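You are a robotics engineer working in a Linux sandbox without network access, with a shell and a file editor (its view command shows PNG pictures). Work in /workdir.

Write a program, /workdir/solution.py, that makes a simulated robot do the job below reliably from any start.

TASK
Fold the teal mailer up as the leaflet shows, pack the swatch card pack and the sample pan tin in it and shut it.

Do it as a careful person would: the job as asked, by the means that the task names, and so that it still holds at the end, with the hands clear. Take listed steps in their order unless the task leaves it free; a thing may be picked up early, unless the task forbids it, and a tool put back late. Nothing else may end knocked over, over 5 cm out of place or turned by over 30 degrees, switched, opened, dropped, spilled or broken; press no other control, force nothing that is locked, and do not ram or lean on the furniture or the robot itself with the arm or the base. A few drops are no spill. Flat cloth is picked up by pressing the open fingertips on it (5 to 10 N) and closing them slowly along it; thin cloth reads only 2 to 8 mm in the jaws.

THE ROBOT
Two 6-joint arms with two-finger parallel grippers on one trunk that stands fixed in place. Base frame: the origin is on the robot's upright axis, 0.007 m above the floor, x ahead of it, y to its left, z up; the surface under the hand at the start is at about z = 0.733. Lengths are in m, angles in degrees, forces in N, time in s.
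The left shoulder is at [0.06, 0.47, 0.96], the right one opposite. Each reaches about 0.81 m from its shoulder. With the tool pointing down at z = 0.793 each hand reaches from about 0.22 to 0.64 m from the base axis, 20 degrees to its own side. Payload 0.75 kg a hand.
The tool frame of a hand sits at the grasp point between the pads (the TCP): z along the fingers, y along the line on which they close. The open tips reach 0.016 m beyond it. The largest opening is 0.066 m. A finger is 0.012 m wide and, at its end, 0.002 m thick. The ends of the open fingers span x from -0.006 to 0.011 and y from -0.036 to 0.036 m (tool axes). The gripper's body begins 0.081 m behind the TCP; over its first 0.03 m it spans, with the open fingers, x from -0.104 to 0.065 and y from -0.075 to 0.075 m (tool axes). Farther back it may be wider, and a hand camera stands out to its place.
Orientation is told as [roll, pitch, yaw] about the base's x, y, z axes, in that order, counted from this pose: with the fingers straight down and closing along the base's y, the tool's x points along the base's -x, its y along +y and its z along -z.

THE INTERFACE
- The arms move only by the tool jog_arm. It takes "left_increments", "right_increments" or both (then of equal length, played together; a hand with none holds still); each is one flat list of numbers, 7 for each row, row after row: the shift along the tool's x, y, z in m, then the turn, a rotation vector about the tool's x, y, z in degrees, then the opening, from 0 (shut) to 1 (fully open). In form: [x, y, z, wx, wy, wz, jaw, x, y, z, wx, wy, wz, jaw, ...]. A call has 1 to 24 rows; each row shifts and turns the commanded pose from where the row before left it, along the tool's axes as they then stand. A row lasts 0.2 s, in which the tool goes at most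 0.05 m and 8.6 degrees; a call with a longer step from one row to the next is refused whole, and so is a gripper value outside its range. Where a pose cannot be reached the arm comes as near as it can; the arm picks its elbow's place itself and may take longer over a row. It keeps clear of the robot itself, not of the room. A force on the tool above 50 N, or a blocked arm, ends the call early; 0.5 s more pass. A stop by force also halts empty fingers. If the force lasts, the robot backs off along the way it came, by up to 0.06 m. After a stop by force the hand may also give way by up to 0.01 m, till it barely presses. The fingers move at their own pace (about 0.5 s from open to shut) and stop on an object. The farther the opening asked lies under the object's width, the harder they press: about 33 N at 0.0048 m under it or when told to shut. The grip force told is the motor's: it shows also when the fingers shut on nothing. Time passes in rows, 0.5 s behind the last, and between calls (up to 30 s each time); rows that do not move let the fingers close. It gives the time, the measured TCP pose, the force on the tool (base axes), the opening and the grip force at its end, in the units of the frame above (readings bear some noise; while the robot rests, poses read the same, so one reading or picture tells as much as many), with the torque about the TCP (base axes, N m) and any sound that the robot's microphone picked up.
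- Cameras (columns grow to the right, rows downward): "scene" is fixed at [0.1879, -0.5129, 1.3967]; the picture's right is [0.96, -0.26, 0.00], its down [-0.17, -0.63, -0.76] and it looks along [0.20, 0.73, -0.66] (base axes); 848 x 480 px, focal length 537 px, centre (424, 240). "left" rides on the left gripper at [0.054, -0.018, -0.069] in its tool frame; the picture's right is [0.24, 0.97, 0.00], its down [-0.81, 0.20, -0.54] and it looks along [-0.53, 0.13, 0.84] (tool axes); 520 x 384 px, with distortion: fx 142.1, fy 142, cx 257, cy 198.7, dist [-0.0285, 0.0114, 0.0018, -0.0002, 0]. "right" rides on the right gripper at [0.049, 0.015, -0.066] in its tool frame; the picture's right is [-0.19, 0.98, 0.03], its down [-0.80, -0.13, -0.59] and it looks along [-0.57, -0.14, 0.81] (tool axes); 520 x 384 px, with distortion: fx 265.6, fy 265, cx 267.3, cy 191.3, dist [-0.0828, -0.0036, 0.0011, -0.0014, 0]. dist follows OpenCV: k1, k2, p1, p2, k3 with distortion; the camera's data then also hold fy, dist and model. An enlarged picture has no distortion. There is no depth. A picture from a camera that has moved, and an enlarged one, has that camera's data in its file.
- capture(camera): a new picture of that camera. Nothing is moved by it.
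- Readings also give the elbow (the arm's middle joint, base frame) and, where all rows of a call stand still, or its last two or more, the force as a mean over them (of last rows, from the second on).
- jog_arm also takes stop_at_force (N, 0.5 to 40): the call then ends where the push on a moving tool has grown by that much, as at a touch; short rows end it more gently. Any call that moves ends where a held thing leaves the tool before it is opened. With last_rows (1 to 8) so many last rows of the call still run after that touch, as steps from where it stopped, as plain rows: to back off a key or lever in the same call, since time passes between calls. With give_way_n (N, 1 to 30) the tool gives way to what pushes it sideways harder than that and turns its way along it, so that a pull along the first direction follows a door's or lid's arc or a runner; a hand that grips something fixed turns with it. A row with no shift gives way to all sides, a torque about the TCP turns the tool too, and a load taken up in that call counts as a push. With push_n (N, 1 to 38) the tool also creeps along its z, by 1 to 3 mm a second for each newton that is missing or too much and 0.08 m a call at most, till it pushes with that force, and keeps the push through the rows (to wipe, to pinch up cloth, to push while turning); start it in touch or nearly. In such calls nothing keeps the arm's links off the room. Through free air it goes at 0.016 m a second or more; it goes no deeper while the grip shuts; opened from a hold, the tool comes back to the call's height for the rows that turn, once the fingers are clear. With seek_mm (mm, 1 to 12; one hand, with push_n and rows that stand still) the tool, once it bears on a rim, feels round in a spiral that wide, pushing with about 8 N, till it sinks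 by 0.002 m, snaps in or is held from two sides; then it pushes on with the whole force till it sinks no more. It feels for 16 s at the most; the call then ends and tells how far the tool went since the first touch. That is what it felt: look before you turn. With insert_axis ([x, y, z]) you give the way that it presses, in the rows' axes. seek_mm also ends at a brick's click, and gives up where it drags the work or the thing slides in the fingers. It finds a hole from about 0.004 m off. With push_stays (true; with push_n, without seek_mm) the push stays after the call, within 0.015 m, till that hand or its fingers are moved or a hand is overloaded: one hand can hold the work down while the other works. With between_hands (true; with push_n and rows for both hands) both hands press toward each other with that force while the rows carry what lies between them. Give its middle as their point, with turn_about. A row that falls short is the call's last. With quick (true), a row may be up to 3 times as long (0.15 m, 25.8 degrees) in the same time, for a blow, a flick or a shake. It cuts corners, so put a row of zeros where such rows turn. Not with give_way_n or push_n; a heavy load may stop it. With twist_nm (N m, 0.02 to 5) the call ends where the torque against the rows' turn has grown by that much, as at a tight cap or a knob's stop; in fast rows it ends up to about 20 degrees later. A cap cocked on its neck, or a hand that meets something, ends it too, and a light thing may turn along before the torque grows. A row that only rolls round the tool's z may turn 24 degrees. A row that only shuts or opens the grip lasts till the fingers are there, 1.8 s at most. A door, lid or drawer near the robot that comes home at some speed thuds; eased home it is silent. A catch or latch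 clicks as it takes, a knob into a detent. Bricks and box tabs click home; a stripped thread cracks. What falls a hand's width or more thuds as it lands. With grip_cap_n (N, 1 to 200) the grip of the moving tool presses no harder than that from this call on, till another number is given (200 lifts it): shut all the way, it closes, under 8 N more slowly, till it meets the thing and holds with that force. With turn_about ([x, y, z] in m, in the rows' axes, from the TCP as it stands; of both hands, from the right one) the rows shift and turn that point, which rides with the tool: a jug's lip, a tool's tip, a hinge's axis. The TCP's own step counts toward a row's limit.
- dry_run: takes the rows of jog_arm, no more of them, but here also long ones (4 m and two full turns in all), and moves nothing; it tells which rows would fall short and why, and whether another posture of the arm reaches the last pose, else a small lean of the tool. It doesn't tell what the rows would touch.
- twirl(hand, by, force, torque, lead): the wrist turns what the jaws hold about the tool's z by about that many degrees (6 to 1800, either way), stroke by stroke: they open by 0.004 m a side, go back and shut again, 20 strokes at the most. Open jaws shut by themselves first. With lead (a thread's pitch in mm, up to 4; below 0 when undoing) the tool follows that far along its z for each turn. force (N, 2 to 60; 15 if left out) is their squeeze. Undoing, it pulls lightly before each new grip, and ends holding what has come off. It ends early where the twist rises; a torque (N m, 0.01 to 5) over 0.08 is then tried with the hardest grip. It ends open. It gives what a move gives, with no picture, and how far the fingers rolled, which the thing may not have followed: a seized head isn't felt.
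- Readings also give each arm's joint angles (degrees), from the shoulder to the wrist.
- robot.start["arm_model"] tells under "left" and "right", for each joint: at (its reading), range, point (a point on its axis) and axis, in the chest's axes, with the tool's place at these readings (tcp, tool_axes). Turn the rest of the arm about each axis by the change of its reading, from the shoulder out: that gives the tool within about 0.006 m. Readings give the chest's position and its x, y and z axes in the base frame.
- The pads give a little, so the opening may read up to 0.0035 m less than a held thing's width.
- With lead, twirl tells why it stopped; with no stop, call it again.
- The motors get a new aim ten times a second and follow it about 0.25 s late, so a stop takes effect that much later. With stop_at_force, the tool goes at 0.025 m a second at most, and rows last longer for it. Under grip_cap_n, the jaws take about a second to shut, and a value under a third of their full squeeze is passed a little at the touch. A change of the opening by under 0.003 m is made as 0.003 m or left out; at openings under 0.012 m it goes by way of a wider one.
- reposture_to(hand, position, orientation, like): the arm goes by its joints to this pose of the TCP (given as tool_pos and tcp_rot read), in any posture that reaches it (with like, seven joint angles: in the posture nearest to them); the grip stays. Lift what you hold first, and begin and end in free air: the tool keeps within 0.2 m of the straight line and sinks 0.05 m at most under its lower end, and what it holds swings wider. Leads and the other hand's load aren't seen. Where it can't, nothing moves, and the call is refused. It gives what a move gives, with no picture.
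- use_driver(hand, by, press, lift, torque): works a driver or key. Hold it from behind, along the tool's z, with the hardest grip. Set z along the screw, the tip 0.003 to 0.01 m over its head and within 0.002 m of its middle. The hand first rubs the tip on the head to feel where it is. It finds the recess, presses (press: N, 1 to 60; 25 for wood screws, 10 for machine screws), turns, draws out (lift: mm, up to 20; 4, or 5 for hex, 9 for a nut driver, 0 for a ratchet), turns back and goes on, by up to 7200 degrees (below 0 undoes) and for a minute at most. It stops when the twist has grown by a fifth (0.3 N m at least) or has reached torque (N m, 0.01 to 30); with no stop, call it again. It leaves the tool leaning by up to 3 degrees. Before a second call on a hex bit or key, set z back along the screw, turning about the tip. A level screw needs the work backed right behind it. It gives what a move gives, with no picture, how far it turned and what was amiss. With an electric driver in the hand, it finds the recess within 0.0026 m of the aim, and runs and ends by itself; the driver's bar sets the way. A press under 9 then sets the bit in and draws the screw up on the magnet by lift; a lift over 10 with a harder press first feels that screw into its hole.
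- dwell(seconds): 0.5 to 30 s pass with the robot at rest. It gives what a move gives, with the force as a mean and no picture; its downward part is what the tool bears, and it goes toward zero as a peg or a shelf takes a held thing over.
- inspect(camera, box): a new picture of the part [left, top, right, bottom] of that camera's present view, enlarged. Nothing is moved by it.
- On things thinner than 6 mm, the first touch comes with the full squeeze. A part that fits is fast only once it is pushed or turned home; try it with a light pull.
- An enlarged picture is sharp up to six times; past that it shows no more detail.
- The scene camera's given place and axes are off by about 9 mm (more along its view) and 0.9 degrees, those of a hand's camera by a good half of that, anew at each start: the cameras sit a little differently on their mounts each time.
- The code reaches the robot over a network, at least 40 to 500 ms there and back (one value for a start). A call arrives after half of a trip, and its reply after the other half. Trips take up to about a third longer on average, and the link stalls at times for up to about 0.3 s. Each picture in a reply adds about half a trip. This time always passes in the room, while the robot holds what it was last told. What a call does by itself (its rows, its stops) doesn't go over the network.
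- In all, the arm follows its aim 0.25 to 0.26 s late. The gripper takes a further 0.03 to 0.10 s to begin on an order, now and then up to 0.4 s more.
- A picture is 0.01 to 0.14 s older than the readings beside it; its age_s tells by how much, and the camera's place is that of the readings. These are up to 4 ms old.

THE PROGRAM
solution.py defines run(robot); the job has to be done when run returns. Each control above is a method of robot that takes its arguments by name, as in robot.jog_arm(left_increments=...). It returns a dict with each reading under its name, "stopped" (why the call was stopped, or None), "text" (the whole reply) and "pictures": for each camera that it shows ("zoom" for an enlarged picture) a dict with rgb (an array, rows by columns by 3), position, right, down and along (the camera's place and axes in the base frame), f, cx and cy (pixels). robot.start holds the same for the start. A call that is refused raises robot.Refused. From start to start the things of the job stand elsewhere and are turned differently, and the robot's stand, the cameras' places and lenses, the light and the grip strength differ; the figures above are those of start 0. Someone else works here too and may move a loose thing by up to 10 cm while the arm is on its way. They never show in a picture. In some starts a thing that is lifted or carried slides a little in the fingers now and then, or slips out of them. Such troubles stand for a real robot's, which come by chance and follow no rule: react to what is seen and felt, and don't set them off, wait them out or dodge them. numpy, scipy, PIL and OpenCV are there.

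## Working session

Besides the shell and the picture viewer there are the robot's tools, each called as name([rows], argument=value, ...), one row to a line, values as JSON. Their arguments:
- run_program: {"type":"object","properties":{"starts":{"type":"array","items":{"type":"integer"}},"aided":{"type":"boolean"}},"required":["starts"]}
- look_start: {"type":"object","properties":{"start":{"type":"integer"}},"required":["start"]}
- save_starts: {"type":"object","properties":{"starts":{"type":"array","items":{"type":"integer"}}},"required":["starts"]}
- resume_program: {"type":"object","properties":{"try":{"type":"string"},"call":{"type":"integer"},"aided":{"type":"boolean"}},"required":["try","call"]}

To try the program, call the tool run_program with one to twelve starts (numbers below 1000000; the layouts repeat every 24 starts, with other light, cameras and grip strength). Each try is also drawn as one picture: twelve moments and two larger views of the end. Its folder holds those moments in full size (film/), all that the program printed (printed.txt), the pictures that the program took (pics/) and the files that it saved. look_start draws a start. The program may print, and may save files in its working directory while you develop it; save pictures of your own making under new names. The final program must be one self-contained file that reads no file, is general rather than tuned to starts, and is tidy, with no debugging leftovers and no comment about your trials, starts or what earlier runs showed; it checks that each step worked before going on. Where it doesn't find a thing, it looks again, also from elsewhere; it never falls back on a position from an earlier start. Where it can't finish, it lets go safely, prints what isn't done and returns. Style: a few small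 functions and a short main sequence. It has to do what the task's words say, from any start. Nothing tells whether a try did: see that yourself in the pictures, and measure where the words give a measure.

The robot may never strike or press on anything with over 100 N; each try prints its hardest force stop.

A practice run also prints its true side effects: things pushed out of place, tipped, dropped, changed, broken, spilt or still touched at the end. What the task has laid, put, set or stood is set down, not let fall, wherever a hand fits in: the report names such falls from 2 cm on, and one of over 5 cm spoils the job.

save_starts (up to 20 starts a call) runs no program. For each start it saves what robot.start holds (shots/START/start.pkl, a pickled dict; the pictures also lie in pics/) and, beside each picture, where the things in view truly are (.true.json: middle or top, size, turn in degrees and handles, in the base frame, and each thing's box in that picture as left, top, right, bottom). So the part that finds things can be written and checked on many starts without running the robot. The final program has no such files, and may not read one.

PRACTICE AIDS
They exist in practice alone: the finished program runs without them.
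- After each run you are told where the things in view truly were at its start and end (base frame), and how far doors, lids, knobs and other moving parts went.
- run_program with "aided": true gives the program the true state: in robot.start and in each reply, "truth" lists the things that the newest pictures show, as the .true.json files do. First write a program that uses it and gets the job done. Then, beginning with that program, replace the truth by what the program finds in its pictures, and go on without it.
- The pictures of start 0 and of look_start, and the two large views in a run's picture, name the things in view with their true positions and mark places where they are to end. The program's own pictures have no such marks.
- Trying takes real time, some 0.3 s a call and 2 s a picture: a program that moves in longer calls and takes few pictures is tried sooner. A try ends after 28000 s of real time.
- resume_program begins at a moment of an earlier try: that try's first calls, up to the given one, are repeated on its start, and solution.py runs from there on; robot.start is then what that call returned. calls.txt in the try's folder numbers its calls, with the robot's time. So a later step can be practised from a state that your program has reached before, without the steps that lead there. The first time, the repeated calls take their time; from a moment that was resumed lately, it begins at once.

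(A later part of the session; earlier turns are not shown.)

```bash
cd /workdir && cat src/e_moves.py src/f_walls.py src/g_sides.py src/h_lid.py
```

```text
# ---------------------------------------------------------------- hand poses at the mailer

MIRROR = np.diag([-1.0, 1, 1, 1])


def lean(tilt, azimuth=0, roll=0):
    """A right hand that leans from upright toward an azimuth of the mailer; at roll 0 it closes along its lean."""
    return rot(azimuth * Z) @ rot(tilt * Y) @ rot(roll * Z) @ tool(-Z, -X)


def tip(point, R, finger=0.0):
    """Tool pose that puts the fingertip which lies at this y of the tool on a point."""
    return pose(point, R) @ pose([-2.6, -finger, -16])


def sweep(first, last, step=8):
    return np.linspace(first, last, 2 + int(abs(last - first) / step))


ASIDE = tip([240, -10, 110], lean(10))


class Job:
    """The robot and what is known of the mailer. Poses are given for the right hand and mirrored for the left."""

    def __init__(self, rig, frame):
        self.rig, self.frame = rig, frame
        self.angles = {name: 0.0 for name in PANELS}
        self.play = {"base": 0, "lid": 4}  # by how many degrees each crease may shift unbidden
        self.items = []
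        self.origin = None  # where a hand took the thing that it carries
        self.holder, self.way_out = 0, []  # the side of the hand that holds the mailer, and its way off it

    def world(self, s, poses):
        poses = np.reshape(poses, (-1, 4, 4))
        return self.frame @ (poses if s > 0 else MIRROR @ poses @ np.diag([1, -1, 1, 1]))

    def local(self, s, T):
        T = inv(self.frame) @ T
        return T if s > 0 else MIRROR @ T @ np.diag([1, -1, 1, 1])

    def go(self, s, poses, jaw=None, **options):
        return self.rig.move({s: self.world(s, poses)}, None if jaw is None else {s: jaw}, **options)

    def follow(self, s, keys, step):
        """Goes through (pose, jaw) pairs, opening or closing the jaws along the way."""
        arm = self.rig.arms[s]
        route, path = [(arm.aim, arm.jaw)] + [(self.world(s, T)[0], jaw) for T, jaw in keys], []
        for (A, a), (B, b) in zip(route, route[1:]):
            count = 1 + int(max(norm((B - A)[:3, 3]), abs(b - a), 1.5 * norm(rotvec(A[:3, :3].T @ B[:3, :3]))) / step)
            path += [(blend(A, B, u), a + u * (b - a)) for u in np.arange(1, count + 1) / count]
        self.rig.play({s: path})

    def travel(self, s, T, jaw):
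        """Goes to a pose in free air, round by the hand's own side."""
        step = inv(self.hand(s)) @ T
        if norm(step[:3, 3]) < 60 and norm(rotvec(step[:3, :3])) < 20:
            return self.go(s, T, jaw)
        self.rig.travel(s, self.world(s, T)[0], jaw, self.world(s, ASIDE)[0])

    def settle(self, s, T):
        self.rig.settle(s, self.world(s, T)[0])

    def hand(self, s):
        return self.local(s, self.rig.arms[s].now())

    def shift(self, s, *offsets, **options):
        """Moves the hand through offsets from where it is aimed."""
        here = self.local(s, self.rig.arms[s].aim)
        return self.go(s, [pose(offset) @ here for offset in offsets], **options)

    def grip(self, s, jaw, **options):
        self.rig.move({s: [self.rig.arms[s].aim] * 3}, {s: jaw}, **options)
        return self.rig.arms[s].width

    def press(self, s, T, depth, jaw=0, above=50):
        """Comes down on a pose and presses depth mm beyond the touch. Gives how far above the pose it touched."""
        self.travel(s, pose(above * Z) @ T, jaw)
        self.settle(s, pose(7 * Z) @ T)
        return (self.local(s, self.rig.touch(s, self.world(s, T)[0], depth)) - T)[2, 3]

    def locate(self, view, changed=()):
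        """Takes the mailer's place and angles from a picture, and tells whether they fit it."""
        doubts = {**self.play, **{name: 5 * self.play.get(name, 4) for name in changed}}
        frame, angles, share = fit_mailer(view, self.frame, self.angles, {name: by for name, by in doubts.items() if by})
        if share > 0.72:
            self.frame, self.angles = frame, angles
        return share > 0.72

    def seek(self, views, reach):
        """Takes the mailer's rough place from pictures, up to reach mm from where it was."""
        shifts = range(-reach, reach + 1, 30)
        guesses = place_of(self.frame) + list(product(shifts, shifts, range(-45, 46, 15)))
        self.frame = search_mailer(views, self.angles, guesses, self.frame[2, 3])

    def look_round(self, sides=(1, -1), offset=0):
        """Seeks the mailer and the things to pack all over the table. Gives the pictures."""
        views = self.rig.overview(self.frame[2, 3], sides, offset)
        self.seek(views, 120)
        self.items = find_items(views, self.frame[2, 3])
        return views

    def look(self, s, changes=(), unsure=False):
        """Looks at the mailer from above a hand's side; changes are the angles expected of creases that were worked on."""
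        arm = self.rig.arms[s]
        self.angles.update(changes)
        self.play = {**dict.fromkeys(changes, 4), **self.play}
        upmost = arm.mount[:3, :3] @ [0, -arm.lens.lens["cy"] / arm.lens.lens["f"], 1]
        for attempt, (eye, tilt) in enumerate((([190, -25, 280], 43), ([130, -35, 310], 30), ([240, -35, 260], 48))):
            if attempt:
                self.look_round([s], 40 * attempt)
            self.travel(s, pose(eye, lean(tilt) @ rot(max(18 - atan2(upmost[0], upmost[2]), 0) * Y)) @ pose([-52, 0, 68]), OPEN)
            if self.locate(self.rig.look(s, cloud(self.frame, self.angles)), PANELS if unsure or attempt > 1 else changes):
                return
        raise Trouble("the mailer isn't seen as it should be")

    def wait(self, seconds):
        self.rig.robot.dwell(seconds=seconds)


def insist(job, step, *arguments):
    """Does a step, and again while it tells that it hasn't worked."""
    if not any(step(job, *arguments) for _ in range(3)):
        raise Trouble("the step '%s' didn't work" % step.__name__.replace("_", " "))


def lift_edge(job, s, flap, y, angle):
    """Presses a fingertip against the cut edge of a flat side flap and carries the edge up round its crease."""
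    def at(turn, beyond=0.0, dz=0.0, force=0.0):
        out = cos(turn) * X + sin(turn) * Z
        push = -force * (out + y / 250 * Y)
        give = push / 1.4 + swing * (swing @ push)
        return tip(hinge + (length + beyond) * out + give + dz * Z, lean(15), -OPEN / 2)

    _, crease, _, outline = PANELS[flap, 1]
    hinge, length = crease + y * Y, outline[:, 0].max() - crease[0]
    swing = np.cross(Z, hinge + length * X - job.local(s, pose(shoulder(s)))[:3, 3]) / 420  # the way the arm gives most
    floor = job.press(s, at(0, 4), 2, OPEN)
    job.go(s, [at(0, 0, floor - 2), at(0, -1, floor - 1.5, 9)], step=2)
    job.go(s, at(0, -1, floor + 3, 9), step=0.3)
    job.go(s, [at(turn, -1, 0, 9) for turn in sweep(10, angle)], step=3)
    job.wait(10)
    job.go(s, [at(angle - 5, 2), at(angle - 10, 15)], step=4)
    job.look(s, {(flap, s): angle / 3})


# ---------------------------------------------------------------- the front and back walls

END = {"front": -1, "back": 1}


def ear_grip(wall, angle, ear, slant, flip):
    """The hand's pose with a wall's ear between its fingers, which slant in from the ear's top corner."""
    R = tool([-cos(slant), -END[wall] * sin(slant), 0], flip * Z)
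    name = wall + " ear", 1
    return panel_poses({wall: angle, name: ear})[name] @ tip([98, END[wall] * 90, CARD / 2], R)


def start_wall(job, s, wall):
    """Lifts a wall's ear off the table, pinches it and raises the wall by it."""
    def grip(a, ear):
        return ear_grip(wall, a, ear, slant, 1)

    y, (slant, angle, ear) = END[wall] * 90, {"back": (22, 82, 22), "front": (8, 60, 56)}[wall]
    lift_edge(job, s, wall + " ear", END[wall] * 76, 45)
    R = grip(0, 50)[:3, :3]
    job.travel(s, tip([137, y, 40], R, -20), 40)
    job.settle(s, tip([137, y, 5], R, -20))
    job.follow(s, [(tip([80 + r * cos(a), y, CARD / 2 + r * sin(a)], R, -jaw / 2), jaw)
                   for a, r, jaw in ((4, 40, 40), (15, 36, 36), (25, 30, 30), (35, 24, 24), (45, 18, 20))], step=5)
    job.go(s, [grip(0, 50)] * 3, 0)
    job.go(s, [grip(a, np.interp(a, [10, angle], [50, ear])) for a in sweep(0, angle)], step=5, turn=3)
    job.wait(20)
    job.go(s, [grip(0.8 * angle, 15 + ear / 2), grip(0.57 * angle, 30)], step=5, turn=3)
    job.grip(s, 20)
    job.go(s, grip(0.57 * angle, 30) @ pose(-50 * Z))
    job.look(s, {wall: 0.53 * angle, (wall + " ear", s): 27})
    return job.angles[wall] > 20


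def overbend_wall(job, s, wall, angle=155):
    """Cranks a raised wall over to an angle by its ear and holds it there, so that its crease takes a set."""
    def grip(a):
        return ear_grip(wall, a, np.interp(a, [now, max(105, now + 5), 130], [ear, -5, -22]), 37, -END[wall])

    now, ear = job.angles[wall], job.angles[wall + " ear", s]
    job.travel(s, grip(now) @ pose(-50 * Z), 24)
    job.settle(s, grip(now))
    job.grip(s, 0)
    job.go(s, [grip(a) for a in sweep(now, 120)], step=5, turn=3)
    job.go(s, [grip(a) for a in sweep(120, angle)], step=5, turn=3)
    job.wait(30)
    job.go(s, grip(angle))
    job.go(s, [grip(a) for a in sweep(angle, 105)] + [ear_grip(wall, 90, -8, 37, -END[wall])], step=5, turn=3)
    job.grip(s, 24)
    job.go(s, ear_grip(wall, 90, -8, 37, -END[wall]) @ pose(-50 * Z))
    job.look(s, {wall: 85, (wall + " ear", s): -4, (wall + " ear", -s): -10})
    return job.angles[wall] > 76


# ---------------------------------------------------------------- the ears and the side walls

def fold_ear(job, s, wall, angle=145):
    """Sweeps an ear of an upright wall round to an angle with a fingertip, and holds it there."""
    def at(turn, gap=0.0, out=38):
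        poses = panel_poses({wall: job.angles[wall], (wall + " ear", 1): turn})
        azimuth = 4 if e < 0 else np.interp(turn, [0, 100], [0, -22])
        return tip(carry(poses[wall + " ear", 1], [80 + out, e * 84, -gap]), lean(52, azimuth, 15 * e))

    e, now = END[wall], job.angles[wall + " ear", s]
    job.travel(s, at(now, 18, 70) @ pose(-20 * Z), 0)
    job.go(s, at(now, 18))
    job.go(s, [at(turn, 2) for turn in sweep(now, angle)], step=8)
    job.wait(25)
    job.go(s, [at(turn, 2) for turn in sweep(angle, 55)], step=8)
    job.go(s, at(55, 2) @ pose(-45 * Z))
    job.look(s, {wall: 78, (wall + " ear", s): 85})
    return job.angles[wall + " ear", s] > 76


def stand_back_wall(job, s):
    """Pushes the back wall upright from behind."""
    def at(angle, gap=0.0):
        return tip(carry(panel_poses({"back": angle})["back"], [64, 100, -gap]), lean(62, 28, 214))

    job.travel(s, at(70, 22) @ pose(-75 * Z), 0)
    job.go(s, at(70, 22))
    job.go(s, [at(75), at(92), at(70, 22)], step=5)
    job.go(s, at(70, 22) @ pose(-75 * Z))
    job.look(s, {"back": 84})
    return job.angles["back"] > 78


def astride(x, z, tilt=0, jaw=0, y=0):
    """The hand over a side wall, leaning away from the lid, with its inner fingertip at x and z."""
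    return tip([x, y, z], rot((30 - 0.6 * max(tilt, 0)) * X) @ lean(tilt), jaw / 2)


def raise_side(job, s):
    """Lifts a side flap and pushes it up with the back of a finger until its outer wall stands."""
    lift_edge(job, s, "inner", -27, 70)
    job.travel(s, astride(214, 45, 47), 0)
    job.settle(s, astride(213, 5, 47))
    job.go(s, [astride(83.3 + r * cos(a), r * sin(a), 47) for a, r in zip(sweep(2.6, 108), np.linspace(111, 94, 15))], step=5)
    job.wait(20)
    job.go(s, [astride(110, 90, 47), astride(150, 65, 47), astride(200, 80, 47)], step=8)
    job.look(s, {("outer", s): 50, ("inner", s): 20})
    return job.angles["outer", s] > 35


def crease_top(job, s):
    """Stands a raised outer wall up and folds the strip along its top over."""
    job.travel(s, astride(190, 60, 47), 0)
    job.settle(s, astride(150, 40, 47))
    job.go(s, [astride(83.3 + 70.6 * cos(a), CARD / 2 + 70.6 * sin(a), 47) for a in sweep(40, 92)], step=4)
    job.go(s, [astride(x, z, 47) for x, z in ((76, 70), (70, 67), (68, 60), (68, 53))], step=2)
    job.wait(20)
    job.go(s, [astride(x, z, 47) for x, z in ((72, 70), (100, 72), (145, 50))], step=5)


def roll_inner(job, s):
    """Holds the outer wall up with one finger and rolls the inner wall down with the other, till its tab meets the base."""
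    def rolled(angle):
        x, z = 77.5 - 46 * cos(angle) - 1.5 * sin(angle), 61.5 - 46 * sin(angle) + 1.5 * cos(angle)
        tilt = np.interp(angle, [-55, -20, 0, 50], [58, 35, 25, 0])
        jaw = min((86 - x) / cos(tilt), OPEN)
        return astride(x, z, tilt, jaw, -tilt / 6), jaw

    first = rolled(-55)[0]
    job.follow(s, [(pose(offset) @ first, OPEN) for offset in ([62, 0, 0], [40, 0, -4], [20, 0, -1], [0, 0, 0])], step=5)
    job.follow(s, [rolled(angle) for angle in sweep(-55, 76)], step=3)
    job.go(s, [astride(79, 17)] * 3, 0, step=2)


def latch_inner(job, s):
    """Pinches a rolled wall shut at its foot and draws its tab down into the slot."""
    for _ in range(4):
        job.go(s, astride(78, 11), 24, step=2)
        job.go(s, [astride(79, 11), astride(79, 11)])
        job.go(s, [astride(80, 11)] * 4, 0)
        if job.grip(s, 0) < 10.5:
            break
    job.grip(s, 0, grip_cap_n=6)
    height = job.hand(s)[2, 3]
    for _ in range(6):
        job.shift(s, -4 * Z, step=2)
        if "click" in job.rig.reply["text"] or job.hand(s)[2, 3] < height - 4:
            break
    job.go(s, astride(80, 11), step=4)
    job.grip(s, 30, grip_cap_n=200)
    job.shift(s, 70 * Z)
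    job.look(s, {("outer", s): 90, ("top", s): 85, ("inner", s): 93, "back": 88})
    return job.angles["outer", s] > 80


def press_top(job, s):
    """Presses a rolled wall's tab right home, with the fingertips across the wall's top."""
    T = tip([78, 0, 61], rot(20 * Z) @ rot(28 * X) @ lean(0, 0, -90))
    job.travel(s, pose([40, -10, 40]) @ T, 0)
    job.settle(s, pose(9 * Z) @ T)
    job.go(s, [pose(-10 * Z) @ T] * 2, step=3)
    job.go(s, pose(25 * Z) @ T)
    job.look(s, {("outer", s): 90, ("top", s): 92, ("inner", s): 88})
    return job.angles["outer", s] > 80


def roll_side(job, s):
    """Rolls a raised side flap over the ears and latches it."""
    crease_top(job, s)
    roll_inner(job, s)
    if not (latch_inner(job, s) and press_top(job, s)):
        return False
    for name in ("outer", "top", "inner", "front ear", "back ear"):
        job.angles[name, s] = 90
        del job.play[name, s]
    job.play.update(front=1.5, back=1.5)
    return True


# ---------------------------------------------------------------- the lid

AJAR = 52  # the lid's angle at which the wings are in, and the tuck flap can still swing over the front wall


def behind_wing(lid, wing, gap, out=40, up=55):
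    poses = panel_poses({"back": 89, "lid": lid, ("wing", 1): wing})
    return tip(carry(poses["wing", 1], [72 + out, 109.4 + up, -gap]), lean(74, np.interp(wing, [0, 150], [9, -15]), 6))


def fold_wing(job, s, angle=153):
    """Sweeps a wing of the upright lid forward with a fingertip."""
    lid, now = job.angles["lid"], job.angles["wing", s]
    job.travel(s, behind_wing(lid, now, 18, 75), 0)
    job.settle(s, behind_wing(lid, now, 18))
    job.go(s, [behind_wing(lid, turn, 2) for turn in sweep(now, angle)], step=8)
    job.wait(25)
    job.go(s, [behind_wing(lid, turn, 2) for turn in sweep(angle, 60)] + [behind_wing(lid, 60, 50)], step=8)
    job.look(s, {("wing", s): 89})
    return job.angles["wing", s] > 72


def fold_tuck(job, angle=112):
    """Pinches the tuck flap from its side and bends it forward."""
    def grip(turn, down=0):
        poses = panel_poses({**job.angles, "tuck": turn})
        return pose(-down * Z) @ poses["tuck"] @ tip([42, 240, CARD / 2], tool([-cos(22), -sin(22), 0], -Z))

    now = job.angles["tuck"]
    job.travel(1, grip(now) @ pose(-55 * Z), 30)
    job.settle(1, grip(now))
    job.grip(1, 0)
    job.go(1, [grip(turn, 5) for turn in sweep(now, angle)], step=5, turn=3)
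    job.wait(15)
    job.go(1, [grip(turn, 2) for turn in sweep(angle, 0.56 * angle)], step=5, turn=3)
    job.grip(1, 24)
    job.go(1, grip(0.56 * angle) @ pose(-60 * Z))
    job.look(1, {"lid": 3, "tuck": 0.56 * angle})
    return job.angles["tuck"] > 50


def straddle(lid, tuck, out=35, gap=0):
    """(pose, jaw) with one fingertip on the lid and one on the tuck flap, out mm from the crease between them."""
    poses = panel_poses({"back": 89.5, "lid": lid, "tuck": tuck})
    front, rear = carry(poses["tuck"], [-25, 209.3 + out, -gap]), carry(poses["lid"], [-25, 209.3 - out, -gap])
    R = rot(max(lid + tuck / 2 - 90, -5) * X) @ lean(np.interp(lid, [0, 50], [36, 20]), 0, 90)
    return tip(front, R, norm(front - rear) / 2), norm(front - rear)


def tuck_in(job, s):
    """Squeezes the tuck flap in and lowers it behind the front wall, while the other hand backs the mailer."""
    behind = tip([50, 57, 50], lean(30, 26, 145))
    job.travel(-s, pose([90, 10, 20]) @ behind, 0)
    job.settle(-s, pose(10 * Y) @ behind)
    job.go(-s, behind, step=2)
    job.follow(s, [straddle(AJAR, tuck) for tuck in sweep(75, 124)], step=2)
    job.follow(s, [straddle(lid, 124) for lid in sweep(AJAR, 73)], step=2)
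    if (job.hand(s) - straddle(73, 124)[0])[2, 3] > 13:
        job.follow(s, [straddle(AJAR, 124), straddle(AJAR, 75)], step=3)
        raise Trouble("the tuck flap didn't go in behind the front wall")
    job.follow(s, [straddle(75, tuck, 33) for tuck in sweep(100, 30)], step=3)
    job.go(-s, [pose(10 * Y) @ behind, pose([90, 10, 20]) @ behind])
    job.follow(s, [straddle(lid, 0, 33, -4) for lid in sweep(75, 93)], step=3)
    job.wait(30)
    return True
```

```bash
cd /workdir && cat src/k_place.py src/l_holds.py src/m_main.py dev/devtools.py dev/tail.py
```

```text
# ---------------------------------------------------------------- making room and bringing the mailer to hand

WORKPLACE = (378, -20, -91), (388, 8, -89)  # between these x, y and yaw both hands reach all of the mailer
PIVOT = pose([0, 45, 0])
OPEN_BOX = {name: 90 for name in PANELS if name not in ("lid", "tuck", ("wing", 1), ("wing", -1))}
LOW_HANDS = np.vstack([plane_grid(np.arange(*xs, 6), np.arange(*ys, 6), 0).reshape(-1, 3) for xs, ys in (
    ((-276, 128), (-140, 152)), ((-345, 346), (-24, 25)), ((140, 179), (122, 181)))])  # where they pass low while folding
HANDY = (abs(TABLE_GRID[..., 0] - 450) < 170) & (abs(norm(abs(TABLE_GRID[..., :2]) - shoulder(-1)[:2], axis=2) - 420) < 160)


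def route(start, middle, goal):
    """Poses that shift the mailer's pivot to a spot, turn it there and shift it on to its goal."""
    first, last = place_of(start @ PIVOT), place_of(goal @ PIVOT)
    last[2] = first[2] + wrap(last[2] - first[2])
    keys = np.array([first, [*middle, first[2]], [*middle, last[2]], last])
    steps = [v for a, b in zip(keys, keys[1:]) for v in np.linspace(a, b, int(norm((b - a) / [10, 10, 3]) + 0.9), endpoint=False)]
    return np.array([laid(*v, start[2, 3]) for v in steps + [last]]) @ inv(PIVOT)


def plan(job, top):
    """The mailer's way to the place of work, as far as the leaflet allows; that place; and [(thing, spot)] to move first."""
    def weigh(work, path):
        swept = np.vstack([carry(T, rim) for T in path])
        away = distance_to(np.vstack([swept, carry(work, LOW_HANDS)]))
        cost = len(path) + 8 * max(16 - leaflet[cells(swept)].min(), 0) + 8 * max(70 - inland[cells((path @ PIVOT)[:, :3, 3])].min(), 0)
        moves = []
        for item, other in (job.items, job.items[::-1]):
            if away[cells(carry(item.pose, 1.2 * item.length * LABEL))].min() < 8 or hemmed(item, work):
                spots = TABLE_GRID[HANDY & (away > 60) & (inland > 48) & (distance_to(other.pose[None, :3, 3]) > 110)]
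                efforts = norm(spots[:, :2] - item.pose[:2, 3], axis=1) / 10 + np.maximum(80 - inland[cells(spots)], 0) / 3
                cost += 15 + efforts.min(initial=1000)
                moves += [(item, spots[efforts.argmin()])] if len(spots) else []
        return cost, path, work, moves

    def hemmed(item, work):
        return best_clasp(item.pose, cloud(work, OPEN_BOX))[0] < 4 < best_clasp(item.pose, cloud(work, {}))[0]

    inland, leaflet = distance_to(~top), distance_to(~top & (TABLE_GRID[..., 0] > 520))
    rim = cloud(np.eye(4), job.angles)
    rim, options = rim[rim[:, 2] < 30], []
    for y in {np.clip(job.frame[1, 3], -20, 20), -15, 15}:
        work = laid(385 if inland[cells(np.array([330, y]))] > 45 else 398, y, -90, job.frame[2, 3])
        goal = max((pose(-back * X) @ work for back in range(0, 86, 5)), key=lambda T: min(leaflet[cells(carry(T, rim))].min(), 16))
        middles = [*product(range(310, 421, 22), range(-160, 161, 40)), *((T @ PIVOT)[:2, 3] for T in (job.frame, goal))]
        options += [weigh(work, route(job.frame, middle, goal)) for middle in middles]
    return min(options, key=lambda option: option[0])[1:]


def move_aside(job, item, spot, work):
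    if s := pick(job, item):
        options = [laid(*spot[:2], yaw, job.frame[2, 3]) @ CLASP for yaw in range(0, 360, 15)]
        T = max(options, key=lambda T: room(s, T, cloud(work, OPEN_BOX)))
        job.rig.travel(s, pose(42 * Z) @ T, 0)
        if holds_item(job, s):
            set_down(job, s, T, 60 * Z)


def probe(job, s, T):
    """Presses the shut fingertips down at a pose on the mailer. Gives the height at which they stop."""
    job.rig.move({s: job.frame @ pose(14 * Z) @ T}, {s: 0})
    job.rig.settle(s, job.frame @ pose(7 * Z) @ T)
    job.rig.move({s: [job.frame @ pose(-1.5 * Z) @ T] * 2}, step=2)
    return job.hand(s)[2, 3]


def enter_slot(job, s, T):
    """Feels about a pose on the mailer till the shut fingertips sink into the slot there. Gives their pose in it, or None."""
    beside = probe(job, s, pose(-8 * X) @ T)
    if any(probe(job, s, pose(dx * X) @ T) < beside - 1.5 for dx in (0.3, -1.7, 2.3, -3.7, 4.3)):
        return pose((beside - 3.6 - T[2, 3]) * Z) @ T


def near(A, B, mm, degrees):
    return (abs(place_of(inv(A) @ B)) < [mm, mm, degrees]).all()


def reached(s, held, frames):
    return list(takewhile(lambda frame: slack(s, frame @ held) > 0, frames))


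def slide(job, s, T, frames):
    """Takes the mailer through poses by the fingertips in its slot, making up for their play as the pictures show it."""
    rig, held = job.rig, T
    for part in (*np.array_split(frames, 1 + len(frames) // 8), *[frames[-1:]] * 6):
        if not (part := reached(s, held, part)) or near(job.frame, frames[-1], 3, 1.2):
            break
        rig.move({s: [frame @ held for frame in part]}, step=6, turn=3)
        job.frame = part[-1]
        job.seek([rig.look_from_scene(), rig.look(s)], 0)
        held = inv(job.frame) @ rig.arms[s].aim
        if norm((held - T)[:3, 3]) > 16:
            return
    rig.move({s: job.frame @ T}, step=3, turn=3)


def drag(job, path):
    """Slides the mailer along a path by a slot of its base, as far as one arm reaches."""
    rig = job.rig
    slots = [(s, tip([76.75 * x, 0, -0.5], tool(-Z, e * X))) for s, x, e in product((1, -1), repeat=3)]
    s, T = max(slots, key=lambda slot: len(reached(*slot, path)) + min(slack(slot[0], frame @ slot[1]) for frame in path) / 1000)
    if not (frames := reached(s, T, path)):
        raise Trouble("the mailer lies out of reach")
    rig.travel(s, in_reach(s, job.frame @ pose(120 * Z) @ T), OPEN, parked(s))
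    if job.locate(rig.look(s)) and norm((job.frame - path[0])[:2, 3]) < 15:
        if (held := enter_slot(job, s, T)) is not None:
            slide(job, s, held, frames)
        job.shift(s, 60 * Z, step=6)


def set_out(job):
    """Brings the mailer to where both hands can work on it, with the things to pack out of the way."""
    for attempt in range(14):
        views = look_for_items(job)
        covered = (panel_at(carry(inv(job.frame), TABLE_GRID)) > 0) | (distance_to(np.array([item.pose[:3, 3] for item in job.items])) < 40)
        path, work, moves = plan(job, table_top(views, job.frame[2, 3], covered))
        if moves:
            move_aside(job, *moves[0], work)
        elif not near(path[-1], job.frame, 10 + attempt / 2, 3 + attempt / 5):
            drag(job, path)
        else:
            return
    raise Trouble("the mailer couldn't be brought within reach of both hands")


# ---------------------------------------------------------------- holding the mailer for the other hand

def hold_flat(job, s):
    """Holds the mailer down by a flat side panel."""
    T = tip([128, 0, CARD], lean(42, 0, 90))
    let_go(job)
    if job.angles["back"] < 60:
        set_out(job)
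    job.holder, job.way_out = s, [pose(3 * Z) @ T, pose(50 * Z) @ T]
    job.press(s, T, 10, 60)
    job.look(-s)
    return norm((job.hand(s) - T)[:3, 3]) < 15


def hold_front(job, s, x=22, slant=38, height=42, entry=88):
    """Pinches the front wall, sets it upright, draws the mailer back if it has strayed and presses it down."""
    def at(angle, up):
        return panel_poses({"front": angle})["front"] @ tip([x, -51.5 - up, CARD / 2], tool([-sin(slant), cos(slant), 0], Z))

    let_go(job)
    job.look(s)
    out = pose(52 * (cos(entry) - cos(job.angles["front"])) * Y)
    job.travel(s, out @ at(entry, 85), 56)
    job.holder, job.way_out = s, [at(88, height), at(entry, height + 6), at(entry, 77), pose([110, -15, 25]) @ at(entry, 77)]
    job.go(s, [out @ at(entry, height + 6), at(88, height)])
    job.settle(s, at(88, height))
    job.grip(s, 0)
    job.frame = laid(*np.clip(place_of(job.frame), *WORKPLACE), job.frame[2, 3])
    job.go(s, [at(88, height), at(88, height - 6)], step=5)
    job.look(-s, {"front": 88})
    return norm((job.hand(s) - at(88, height))[:3, 3]) < 8


def hold_middle(job, s):
    """Pinches the front wall in between the wings."""
    return hold_front(job, s, 10, 8, 36, 72)


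def hold_lid(job, s):
    """Pushes the lid half down by the root of its tuck flap, and spreads the fingers over both."""
    job.travel(s, ASIDE, OPEN)
    job.look(-s)
    lid, tuck = min(job.angles["lid"], AJAR), min(job.angles["tuck"], 70)
    T, jaw = straddle(lid, tuck, 16)
    job.travel(s, pose([150, 0, 35]) @ T, jaw)
    job.go(s, [pose(30 * Z) @ T, pose(5 * Z) @ T])
    job.holder, job.way_out = s, [pose(offset) @ straddle(AJAR, 75)[0] for offset in (70 * Z, [150, 0, 70])]
    job.follow(s, [straddle(turn, tuck + 10, 16, -1) for turn in sweep(lid, AJAR)], step=3)
    job.follow(s, [straddle(AJAR, 75, gap=-1)], step=2)
    job.look(-s, {"lid": AJAR, "tuck": 73})
    if job.angles["lid"] > 40:
        return True
    for side in (s, -s):  # a wing has come down on a side wall
        work(job, (hold_middle, side), (fold_wing, -side, 158))
    return False


def let_go(job):
    if s := job.holder:
        job.holder = 0
        job.go(s, job.way_out[0])
        job.grip(s, max(50, job.rig.arms[s].jaw))
        job.go(s, job.way_out[1:])
        job.travel(s, ASIDE, OPEN)


def free_hands(job):
    """Puts back a thing that is being carried and takes both hands off the mailer."""
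    for s in (1, -1):
        if holds_item(job, s):
            job.shift(s, max(85 - job.hand(s)[2, 3], 0) * Z, step=8)
            job.rig.travel(s, pose(60 * Z) @ job.origin, 0)
            set_down(job, s, job.origin, 60 * Z)
        if s != job.holder:
            job.rig.withdraw(s)
    let_go(job)


def work(job, hold, *steps):
    """Does steps under a hold, if any; each is (function, arguments...). After a mishap it frees the hands, looks and goes on."""
    steps = list(steps)
    for attempt in range(4):
        try:
            if attempt:
                free_hands(job)
                job.look_round()
                job.look(-hold[1] if hold else 1, unsure=True)
            if hold:
                insist(job, *hold)
            while steps:
                insist(job, *steps[0])
                del steps[0]
            return let_go(job)
        except Trouble:
            if attempt == 3:
                raise


# ---------------------------------------------------------------- the job

def fold_walls(job):
    work(job, (hold_flat, 1), (start_wall, -1, "back"))
    work(job, (hold_flat, 1), (start_wall, -1, "front"), (overbend_wall, -1, "front"), (overbend_wall, -1, "back"),
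         (fold_ear, -1, "back"), (fold_ear, -1, "front"))


def fold_sides(job):
    work(job, (hold_front, -1), (fold_ear, 1, "back"), (fold_ear, 1, "front"), (stand_back_wall, 1), (raise_side, 1), (roll_side, 1))
    work(job, (hold_front, 1), (raise_side, -1), (roll_side, -1))


def pack(job):
    work(job, None, (pack_items,))


def crease_lid(job):
    work(job, (hold_front, -1), (fold_tuck,), (fold_wing, 1))
    work(job, (hold_middle, 1), (fold_wing, -1))


def shut(job):
    for _ in range(3):
        work(job, (hold_lid, 1), (tuck_in, 1))
        job.wait(10)
        job.look(1, {"lid": 90, "tuck": 88})
        if job.angles["lid"] > 85:
            return
    raise Trouble("the lid doesn't stay shut")


STAGES = [fold_walls, fold_sides, pack, crease_lid, shut]


def run(robot):
    job, undone = Job(Rig(robot), np.eye(4)), list(STAGES)
    try:
        job.frame = survey(job.rig)
        while undone:
            undone[0](job)
            del undone[0]
    except (Trouble, robot.Refused) as trouble:
        print("Stopped: %s. Not done: %s." % (trouble, ", ".join(stage.__name__.replace("_", " ") for stage in undone)))
    with suppress(Trouble, robot.Refused):
        free_hands(job)


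import pickle, os, time, json
np.set_printoptions(precision=1,suppress=True,linewidth=200)
SHORT={'front wall':'front','back wall':'back','lid':'lid','tuck flap':'tuck'}
for _n,_s in(('right',1),('left',-1)):
    for _a,_b in(('front ear','front ear'),('back ear','back ear'),('lid wing','wing'),('outer wall','outer'),('wall top','top'),('inner wall','inner')): SHORT[_n+' '+_a]=(_b,_s)
def nm(k): return k if isinstance(k,str) else ('R' if k[1]>0 else 'L')+{'front ear':'fe','back ear':'be'}.get(k[0],k[0][:3])
class Spy:
    def __init__(s,robot):
        s._r=robot; s.start=robot.start; s.Refused=robot.Refused; s.truth={}; s.n=0; s.t=0; s.fresh=set(); s._note(robot.start)
    def _note(s,r):
        s.t=r.get('t',s.t)
        if r.get('truth'):
            s.fresh=set()
            for t in r['truth']:
                k=t['name'].replace('teal mailer ',''); k=SHORT.get(k,k); s.truth[k]=t; s.fresh.add(k)
    def __getattr__(s,name):
        def f(**k):
            r=getattr(s._r,name)(**k); s.n+=1; s._note(r)
            if name=='jog_arm':
                x=[l for l in r['text'].split('\n') if not l.startswith(('left_','right_','chest','t:')) and 'allow' not in l and 'stops so far' not in l]
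                if x:
                    if 'left the tool' not in x[0]: step_note('  !!',s.n,' | '.join(x).replace('approached as far as the arm can','').replace('(1 is at the shoulder)','')[:170])
            return r
        return f
    def angles(s): return ' '.join(f"{nm(k)}={t['now']:.0f}{'' if k in s.fresh else '?'}" for k,t in sorted(s.truth.items(),key=lambda a:nm(a[0])) if 'now' in t and abs(t['now'])>.5)
    def changes(s):
        old=s.__dict__.setdefault('shown',{}); out=[]
        for k,t in sorted(s.truth.items(),key=lambda a:nm(a[0])):
            if 'now' in t and abs(t['now']-old.get(k,0))>1.2: old[k]=t['now']; out.append(f"{nm(k)}={t['now']:.0f}")
        return ' '.join(out)
    def box(s):
        t=s.truth['teal mailer']; return pose(1000*np.array(t['centre'])-1.5*Z,rot(t['yaw']*Z))
class _P(pickle.Pickler):
    def persistent_id(s,o): return o.__name__ if isinstance(o,type) and globals().get(o.__name__) is o and o.__module__==__name__ else None
class _U(pickle.Unpickler):
    def persistent_load(s,n): return globals()[n]
def dump(o,path):
    with open(path,'wb') as f: _P(f).dump(o)
def load(path): return _U(open(path,'rb')).load()
def checkpoint(name,spy,rig,**kw):
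    rig.move({s:a.aim for s,a in rig.arms.items()})
    r=rig.robot; rig.robot=None
    dump((rig,spy.n,spy.truth,kw),name+'.ck'); rig.robot=r
    step_note('CK',name,spy.n,f't{spy.t:.0f}')
def restore(path,spy):
    rig,spy.n,truth,kw=load('/workdir/runs/'+path+'.ck'); rig.robot=spy; spy.truth={**truth,**spy.truth}
    if type(spy._r).__name__=='Mock': spy._r.mock(rig)
    st=spy.start; first=pickle.load(open('/workdir/shots/%s/start.pkl'%path.split('/')[0].split('start')[1],'rb')); spy.start=first
    new=Rig(spy); spy.start=st
    for a,b in((rig,new),(rig.arms[1],new.arms[1]),(rig.arms[-1],new.arms[-1])):
        for k,v in b.__dict__.items(): a.__dict__.setdefault(k,v)
    return rig,kw
VERBOSE=False
class Lab:
    def __init__(s,robot,ck=None):
        global TRACE
        s.spy=Spy(robot); s.state=None; s.t0=time.time()
        if ck: s.rig,kw=restore(ck,s.spy); s.__dict__.update(kw)
        else: s.rig=Rig(s.spy); s.B=survey(s.rig)
        s.aided=bool(s.spy.truth)
        if not hasattr(s,'T2W'): s.T2W=s.B@inv(s.spy.box()) if s.aided else None
        s.job=Job(s.rig,s.B); s.job.__dict__.update(s.state or {}); TRACE=s
    def true(s):
        if MOCK or not s.aided: return s.job.frame,dict(s.job.angles)
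        return s.T2W@s.spy.box(),{**s.job.angles,**{k:t['now'] for k,t in s.spy.truth.items() if 'now' in t}}
    def item(s,name):
        t=s.spy.truth[name]; l,w,h=1000*np.array(t['size']); return s.T2W@pose(1000*np.array(t['centre'])-h/2*Z,rot((t['yaw']-90)*Z)),(w,l,h)
    def sync(s):
        B,A=s.true(); B[2,3]=s.job.frame[2,3]; s.job.frame=B; s.job.angles=A
    def zoom(s,p=(0,20,50),size=330):
        v=View(s.spy.start['pictures']['scene']) if 'scene' in s.spy.start.get('pictures',{}) else s.rig.look_from_scene()
        v.pose=v.told@nudge(s.rig.scene_error); P=carry(s.job.frame,[p]); uv=v.project(P)[0][0]; r=size/2*537/norm(P[0]-v.pose[:3,3])
        s.spy.inspect(camera='scene',box=[int(x) for x in(*np.maximum(uv-[r*1.33,r],0),*np.minimum(uv+[r*1.33,r],v.size))])
    def ck(s,name): checkpoint(name,s.spy,s.rig,B=s.job.frame,T2W=s.T2W,state={k:v for k,v in s.job.__dict__.items() if k!='rig'})
    def stages(s,first=None,last=None):
        names=[f.__name__ for f in STAGES]
        for f in STAGES[names.index(first) if first else 0:names.index(last)+1 if last else None]:
            s.ck(f.__name__); f(s.job)
        s.zoom()
TRACE=None; TIP={1:(2.6,0,16),-1:(2.6,0,16)}
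_play=Rig.play
def who(n=1):
    import traceback
    return [f'{f.name}:{f.lineno}' for f in traceback.extract_stack() if callable(globals().get(f.name)) and f.name[0]!='_' and f.name not in('who','insist','holding')][-n]
def _traced(rig,paths,**o):
    L=TRACE
    if L: before=L.true(); hands={h:(a.aim,a.jaw) for h,a in rig.arms.items()}
    ok=None
    try: _play(rig,paths,**o)
    except Trouble as e: ok=e
    if L:
        pickle.dump((f'{L.spy.n} {who()}',paths,hands,before,L.true()),open('moves.pkl','ab'))
        B=L.job.frame; D=inv(B)@L.true()[0]; i=lambda v:' '.join(f'{x:.0f}' for x in v); out=f'{L.spy.n}'
        w=who().split(':')[0]
        if w!=L.__dict__.get('last'): out+=' ['+w+']'; L.last=w
        for h in paths:
            a=rig.arms[h]; f=lambda T:carry(inv(B)@T,TIP[h])
            out+=f" {'RL'[h<0]}({i(f(a.aim))}) e({i(f(a.now())-f(a.aim))}) F({i(a.force@B[:3,:3])}) w{a.width:.0f}"
        if L.aided: out+=f" box({i(D[:3,3])} y{rotvec(D[:3,:3])[2]:.0f} t{L.spy.truth['teal mailer']['tilt']}) "+L.spy.changes()
        print(re.sub(r'-0([ )])',r'0\1',out),*re.findall(r'heard: \w+',rig.reply['text']),file=open('log.txt','a'))
    if ok: raise ok
_fit=fit_mailer
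def fit_mailer(view,frame,angles,doubts):
    L=TRACE
    if MOCK: return frame,angles,1
    F,A,q=_fit(view,frame,angles,doubts)
    if L:
        B,T=L.true(); D=place_of(inv(B)@F)
        pickle.dump(dict(n=L.spy.n,views=[(view.lens,view.pose,view.side)],prior=(frame,dict(angles)),loose=doubts,true=(B,T),hands={h:(a.now(),a.width) for h,a in L.rig.arms.items()}),open('looks.pkl','ab'))
        old=L.__dict__.setdefault('told',{}); out=[]
        for k in A:
            if abs(T[k]-old.get(k,0))>2.5 or abs(A[k]-T[k])>4 and k in doubts: out.append(f'{nm(k)}={T[k]:.0f}'+f'({A[k]-T[k]:+.0f})'*int(abs(A[k]-T[k])>2.5)); old[k]=T[k]
        step_note(L.spy.n,who(2).split(':')[0],'RL'[view.side<0],f'q{100*q:.0f}',*(['d',D.round().astype(int)] if abs(D).max()>1.5 else []),*out)
    return F,A,q
_ov=Rig.overview
def _overview(rig,table,sides,offset):
    V=_ov(rig,table,sides,offset); L=TRACE
    if L and not MOCK:
        pickle.dump(dict(n=L.spy.n,views=[(v.lens,v.pose,v.side) for v in V],frame=L.job.frame,angles=dict(L.job.angles),true=L.true(),items=[L.item(n) for n in('swatch card pack','sample pan tin') if n in L.spy.truth]),open('over.pkl','ab'))
    return V
Rig.overview=_overview
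_lr=Job.look_round
def _look_round(job,*a,**k):
    V=_lr(job,*a,**k); L=TRACE; i=lambda T:place_of(T).round().astype(int)
    if L: step_note(L.spy.n,who(2).split(':')[0],'round',i(job.frame),'err',i(inv(L.true()[0])@job.frame),*[f'{i(t.pose)}{100*t.match:.0f}' for t in job.items])
    return V
Job.look_round=_look_round
_fh=free_hands
def free_hands(job):
    step_note(TRACE.spy.n,'free_hands',LAST[0]); _fh(job)
LAST=['']
def _ti(s,m): LAST[0]=str(m)[:60]+' @'+' '.join(who(k) for k in(2,1)); Exception.__init__(s,m)
Trouble.__init__=_ti
def step_note(*a):
    t=re.sub(r'\[ ','[',re.sub(' +',' ',' '.join(map(str,a)))); print(t,file=open('steps.txt','a')); note(t)
Rig.play=_traced
def note(*a): print('#',*a,file=open('log.txt','a'))
MOCK=False

_run=run
def run(robot):
    try: _run(robot); step_note('END',TRACE.spy.n,f't{TRACE.spy.t:.0f} real{time.time()-TRACE.t0:.0f}')
    except Exception as e:
        import traceback; step_note('TROUBLE',type(e).__name__,str(e)[:90],*[f'{f.name}:{f.lineno}' for f in traceback.extract_tb(e.__traceback__)[2:9]])
        if MOCK: raise
        if TRACE: TRACE.zoom()
```

```bash
cd /workdir && for s in 1 5 6 20; do echo "== $s"; awk '/CK fold_sides/{p=1} p' runs/070_start$s/steps.txt | head -26 | cut -c1-170; done
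```

```text
== 1
CK fold_sides 354 t916
356 hold_front L q92
366 hold_front R q77 front=88
376 fold_ear R q90 back=67 Rbe=86
386 fold_ear R q89 Rfe=90
 !! 390 right hand out of reach, : row 4 (row 4: joint 2 at its end ; short by 0.008 m and 0.0 degrees)
390 free_hands a pose was out of reach @work:1503 stand_back_wall:1015
412 fold_sides round [395 5 -88] err [1 1 0] [356 -378 -55]90 [477 354 151]85
415 work R q93 tuck=-0(+5)
418 hold_front L q92
430 hold_front R q92
440 stand_back_wall R q92 back=86
454 lift_edge R q92 Rinn=30(-6)
464 raise_side R q92 Rout=44 Rinn=35
491 latch_inner R q90 Rout=52 Rtop=40(+7) Rinn=65(-9)
519 latch_inner R q77 Rtop=40(+9) Rinn=68(-9)
546 latch_inner R q87 Rtop=40(+9) Rinn=70(-9)
546 free_hands the step 'roll side' didn't work @fold_sides:1520 work:1503
566 fold_sides round [389 1 -89] err [1 1 0] [357 -378 -55]89 [477 354 150]85
569 work R q90 Rbe=86(+5) Rtop=40(+6) Rinn=70(-11) Lfe=83(+5)
572 hold_front L q92 Rtop=40(+8) Rinn=70(-7)
583 hold_front R q89 Rtop=40(+6) Rinn=69(-8)
611 latch_inner R q83 d [-2 0 0] Rout=52(+40) Rtop=40(+68) Rinn=70(+44)
619 press_top R q90 d [-2 -1 0] Rtop=40(+11) Rinn=70(-14)
646 latch_inner R q83 Rtop=40(+9) Rinn=70(-9)
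674 latch_inner R q90 d [-2 -1 0] Rtop=40(+8) Rinn=70(-12)
== 5
CK fold_sides 336 t923
338 hold_front L q90
347 hold_front R q91 front=87
357 fold_ear R q89 back=68 Rbe=85
367 fold_ear R q89 Rfe=89
377 stand_back_wall R q89 back=86
390 lift_edge R q90 Rinn=32
400 raise_side R q92 Rout=42 Rinn=38
429 latch_inner R q78 back=83 Rout=52(+35) Rtop=42(+64) Rinn=66(+47)
438 press_top R q88 Rtop=42(+9) Rinn=66(-10)
467 latch_inner R q86 Rbe=89(-4) Rout=90 Rtop=73(+15) Rinn=106(-6)
 !! 471 heard: click
475 press_top R q90 back=88 Rtop=87(+5) Rinn=93(-5)
482 hold_front R q91 d [-2 2 0]
495 hold_front L q91
512 lift_edge L q93 Linn=41
522 raise_side L q90 d [2 1 1] Lout=0(+6) Linn=41(-10)
535 lift_edge L q92 Linn=41(-7)
547 raise_side L q87 Lout=0(+20) Linn=41(-29)
562 lift_edge L q91 d [2 2 1] Lout=2(+11) Linn=41(-15)
572 raise_side L q87 d [2 1 1] Lout=3(+19) Linn=41(-29)
572 free_hands the step 'raise side' didn't work @fold_sides:1521 work:1503
592 fold_sides round [391 8 -88] err [1 2 2] [470 -210 2]89 [312 404 -104]88
595 work L q90 d [1 2 1] Rtop=86(+7) Ltop=-0(+10) Linn=41(-16)
598 hold_front R q91 Linn=41(-15)
607 hold_front L q92 d [2 1 0] Linn=41(-16)
== 6
CK fold_sides 408 t988
410 hold_front L q92
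419 hold_front R q89 d [2 2 1] front=89
429 fold_ear R q90 back=67 Rbe=83
439 fold_ear R q90 Rfe=87
449 stand_back_wall R q91 back=86
467 lift_edge R q92 Rinn=33(-4)
478 raise_side R q90 Rout=40(+4) Rinn=40(-6)
506 latch_inner R q37 d [13 1 0] back=82 Rout=52(+32) Rtop=37(+58) Rinn=69(+34)
515 roll_side round [399 -17 -89] err [7 11 0] [584 253 -122]89 [296 -267 90]88
518 latch_inner R q65 Rtop=37(+45) Rinn=69(+23)
527 roll_side round [401 -18 -90] err [8 13 -1] [295 -267 89]89 [584 253 -122]89
530 latch_inner R q89 d [0 2 0] Rfe=87(-8) Rtop=37(+5) Rinn=69(-10) Lout=0(-5) Ltop=-0(+5) Linn=-0(+6)
 !! 553 stopped in row 3 (right hand): the force on the tool passed its limit at 50 N (the readings are from after the stop); the commanded pose is now the measured one
553 free_hands stopped in row 3 (right hand): the force on the tool passed @roll_side:1099 latch_inner:1074
574 fold_sides round [394 -9 -89] err [-1 3 0] [584 253 -122]89 [295 -267 89]88
577 work R q91 Rfe=87(-6) Rbe=83(+4) Rtop=37(-13) Rinn=71(+4) Lfe=83(+6) Lbe=82(+5)
580 hold_front L q92 Rfe=87(-8) Rtop=37(-8) Rinn=71(+7)
591 hold_front R q90 d [-2 1 0] Rfe=87(-8) Rtop=37(-9) Rinn=71(+6)
 !! 614 stopped in row 3 (right hand): the force on the tool passed its limit at 50 N (the readings are from after the stop); the commanded pose is now the measured one
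614 free_hands stopped in row 3 (right hand): the force on the tool passed @roll_side:1099 latch_inner:1074
635 fold_sides round [399 -8 -89] err [-2 2 0] [584 253 -122]89 [295 -267 89]89
638 work R q89 Rfe=87(-6) Rbe=83(+4) Rtop=37(-14) Rinn=72(+7) Lfe=83(+5)
641 hold_front L q92 Rfe=87(-7) Rtop=37(-11) Rinn=72(+9)
654 hold_front R q91 Rfe=87(-8) Rbe=83(+4) Rtop=37(-12) Rinn=72(+8)
682 latch_inner R q80 d [-1 2 0] Rfe=87(-8) Rout=52(+40) Rtop=37(+70) Rinn=72(+41)
== 20
CK fold_sides 379 t964
381 hold_front L q90
390 hold_front R q88 front=88
400 fold_ear R q88 back=65 Rbe=84
410 fold_ear R q88 Rfe=88
420 stand_back_wall R q91 back=84
434 lift_edge R q91 Rtop=17(-17) Rinn=-0(+7)
444 raise_side R q88 Rout=51 Rinn=1(+18)
 !! 470 heard: click
475 latch_inner R q88 back=88 Rbe=89(-5) Rout=90 Rtop=80(+3) Rinn=99(-6)
483 press_top R q90 Rbe=89(-5) Rtop=89(+6) Rinn=90(+3)
490 hold_front R q90
500 hold_front L q92
518 lift_edge L q92 Linn=42
528 raise_side L q92 d [2 0 -1] Linn=42(-5)
542 lift_edge L q93 d [2 0 0] Linn=42(-5)
554 raise_side L q91 d [2 0 -1] Linn=42(-6)
569 lift_edge L q93 d [2 0 1] Linn=42(-5)
579 raise_side L q92 d [2 0 0] Linn=42(-6)
579 free_hands the step 'raise side' didn't work @fold_sides:1521 work:1503
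599 fold_sides round [390 6 -92] err [-2 1 0] [471 -225 179]90 [294 355 -121]85
602 work L q91 Rtop=89(-34) Ltop=-0(+5) Linn=42(-9)
605 hold_front R q91 Linn=42(-9)
618 hold_front L q93 Linn=42(-9)
633 lift_edge L q93 Linn=42(-8)
644 raise_side L q93 Linn=42(-8)
```

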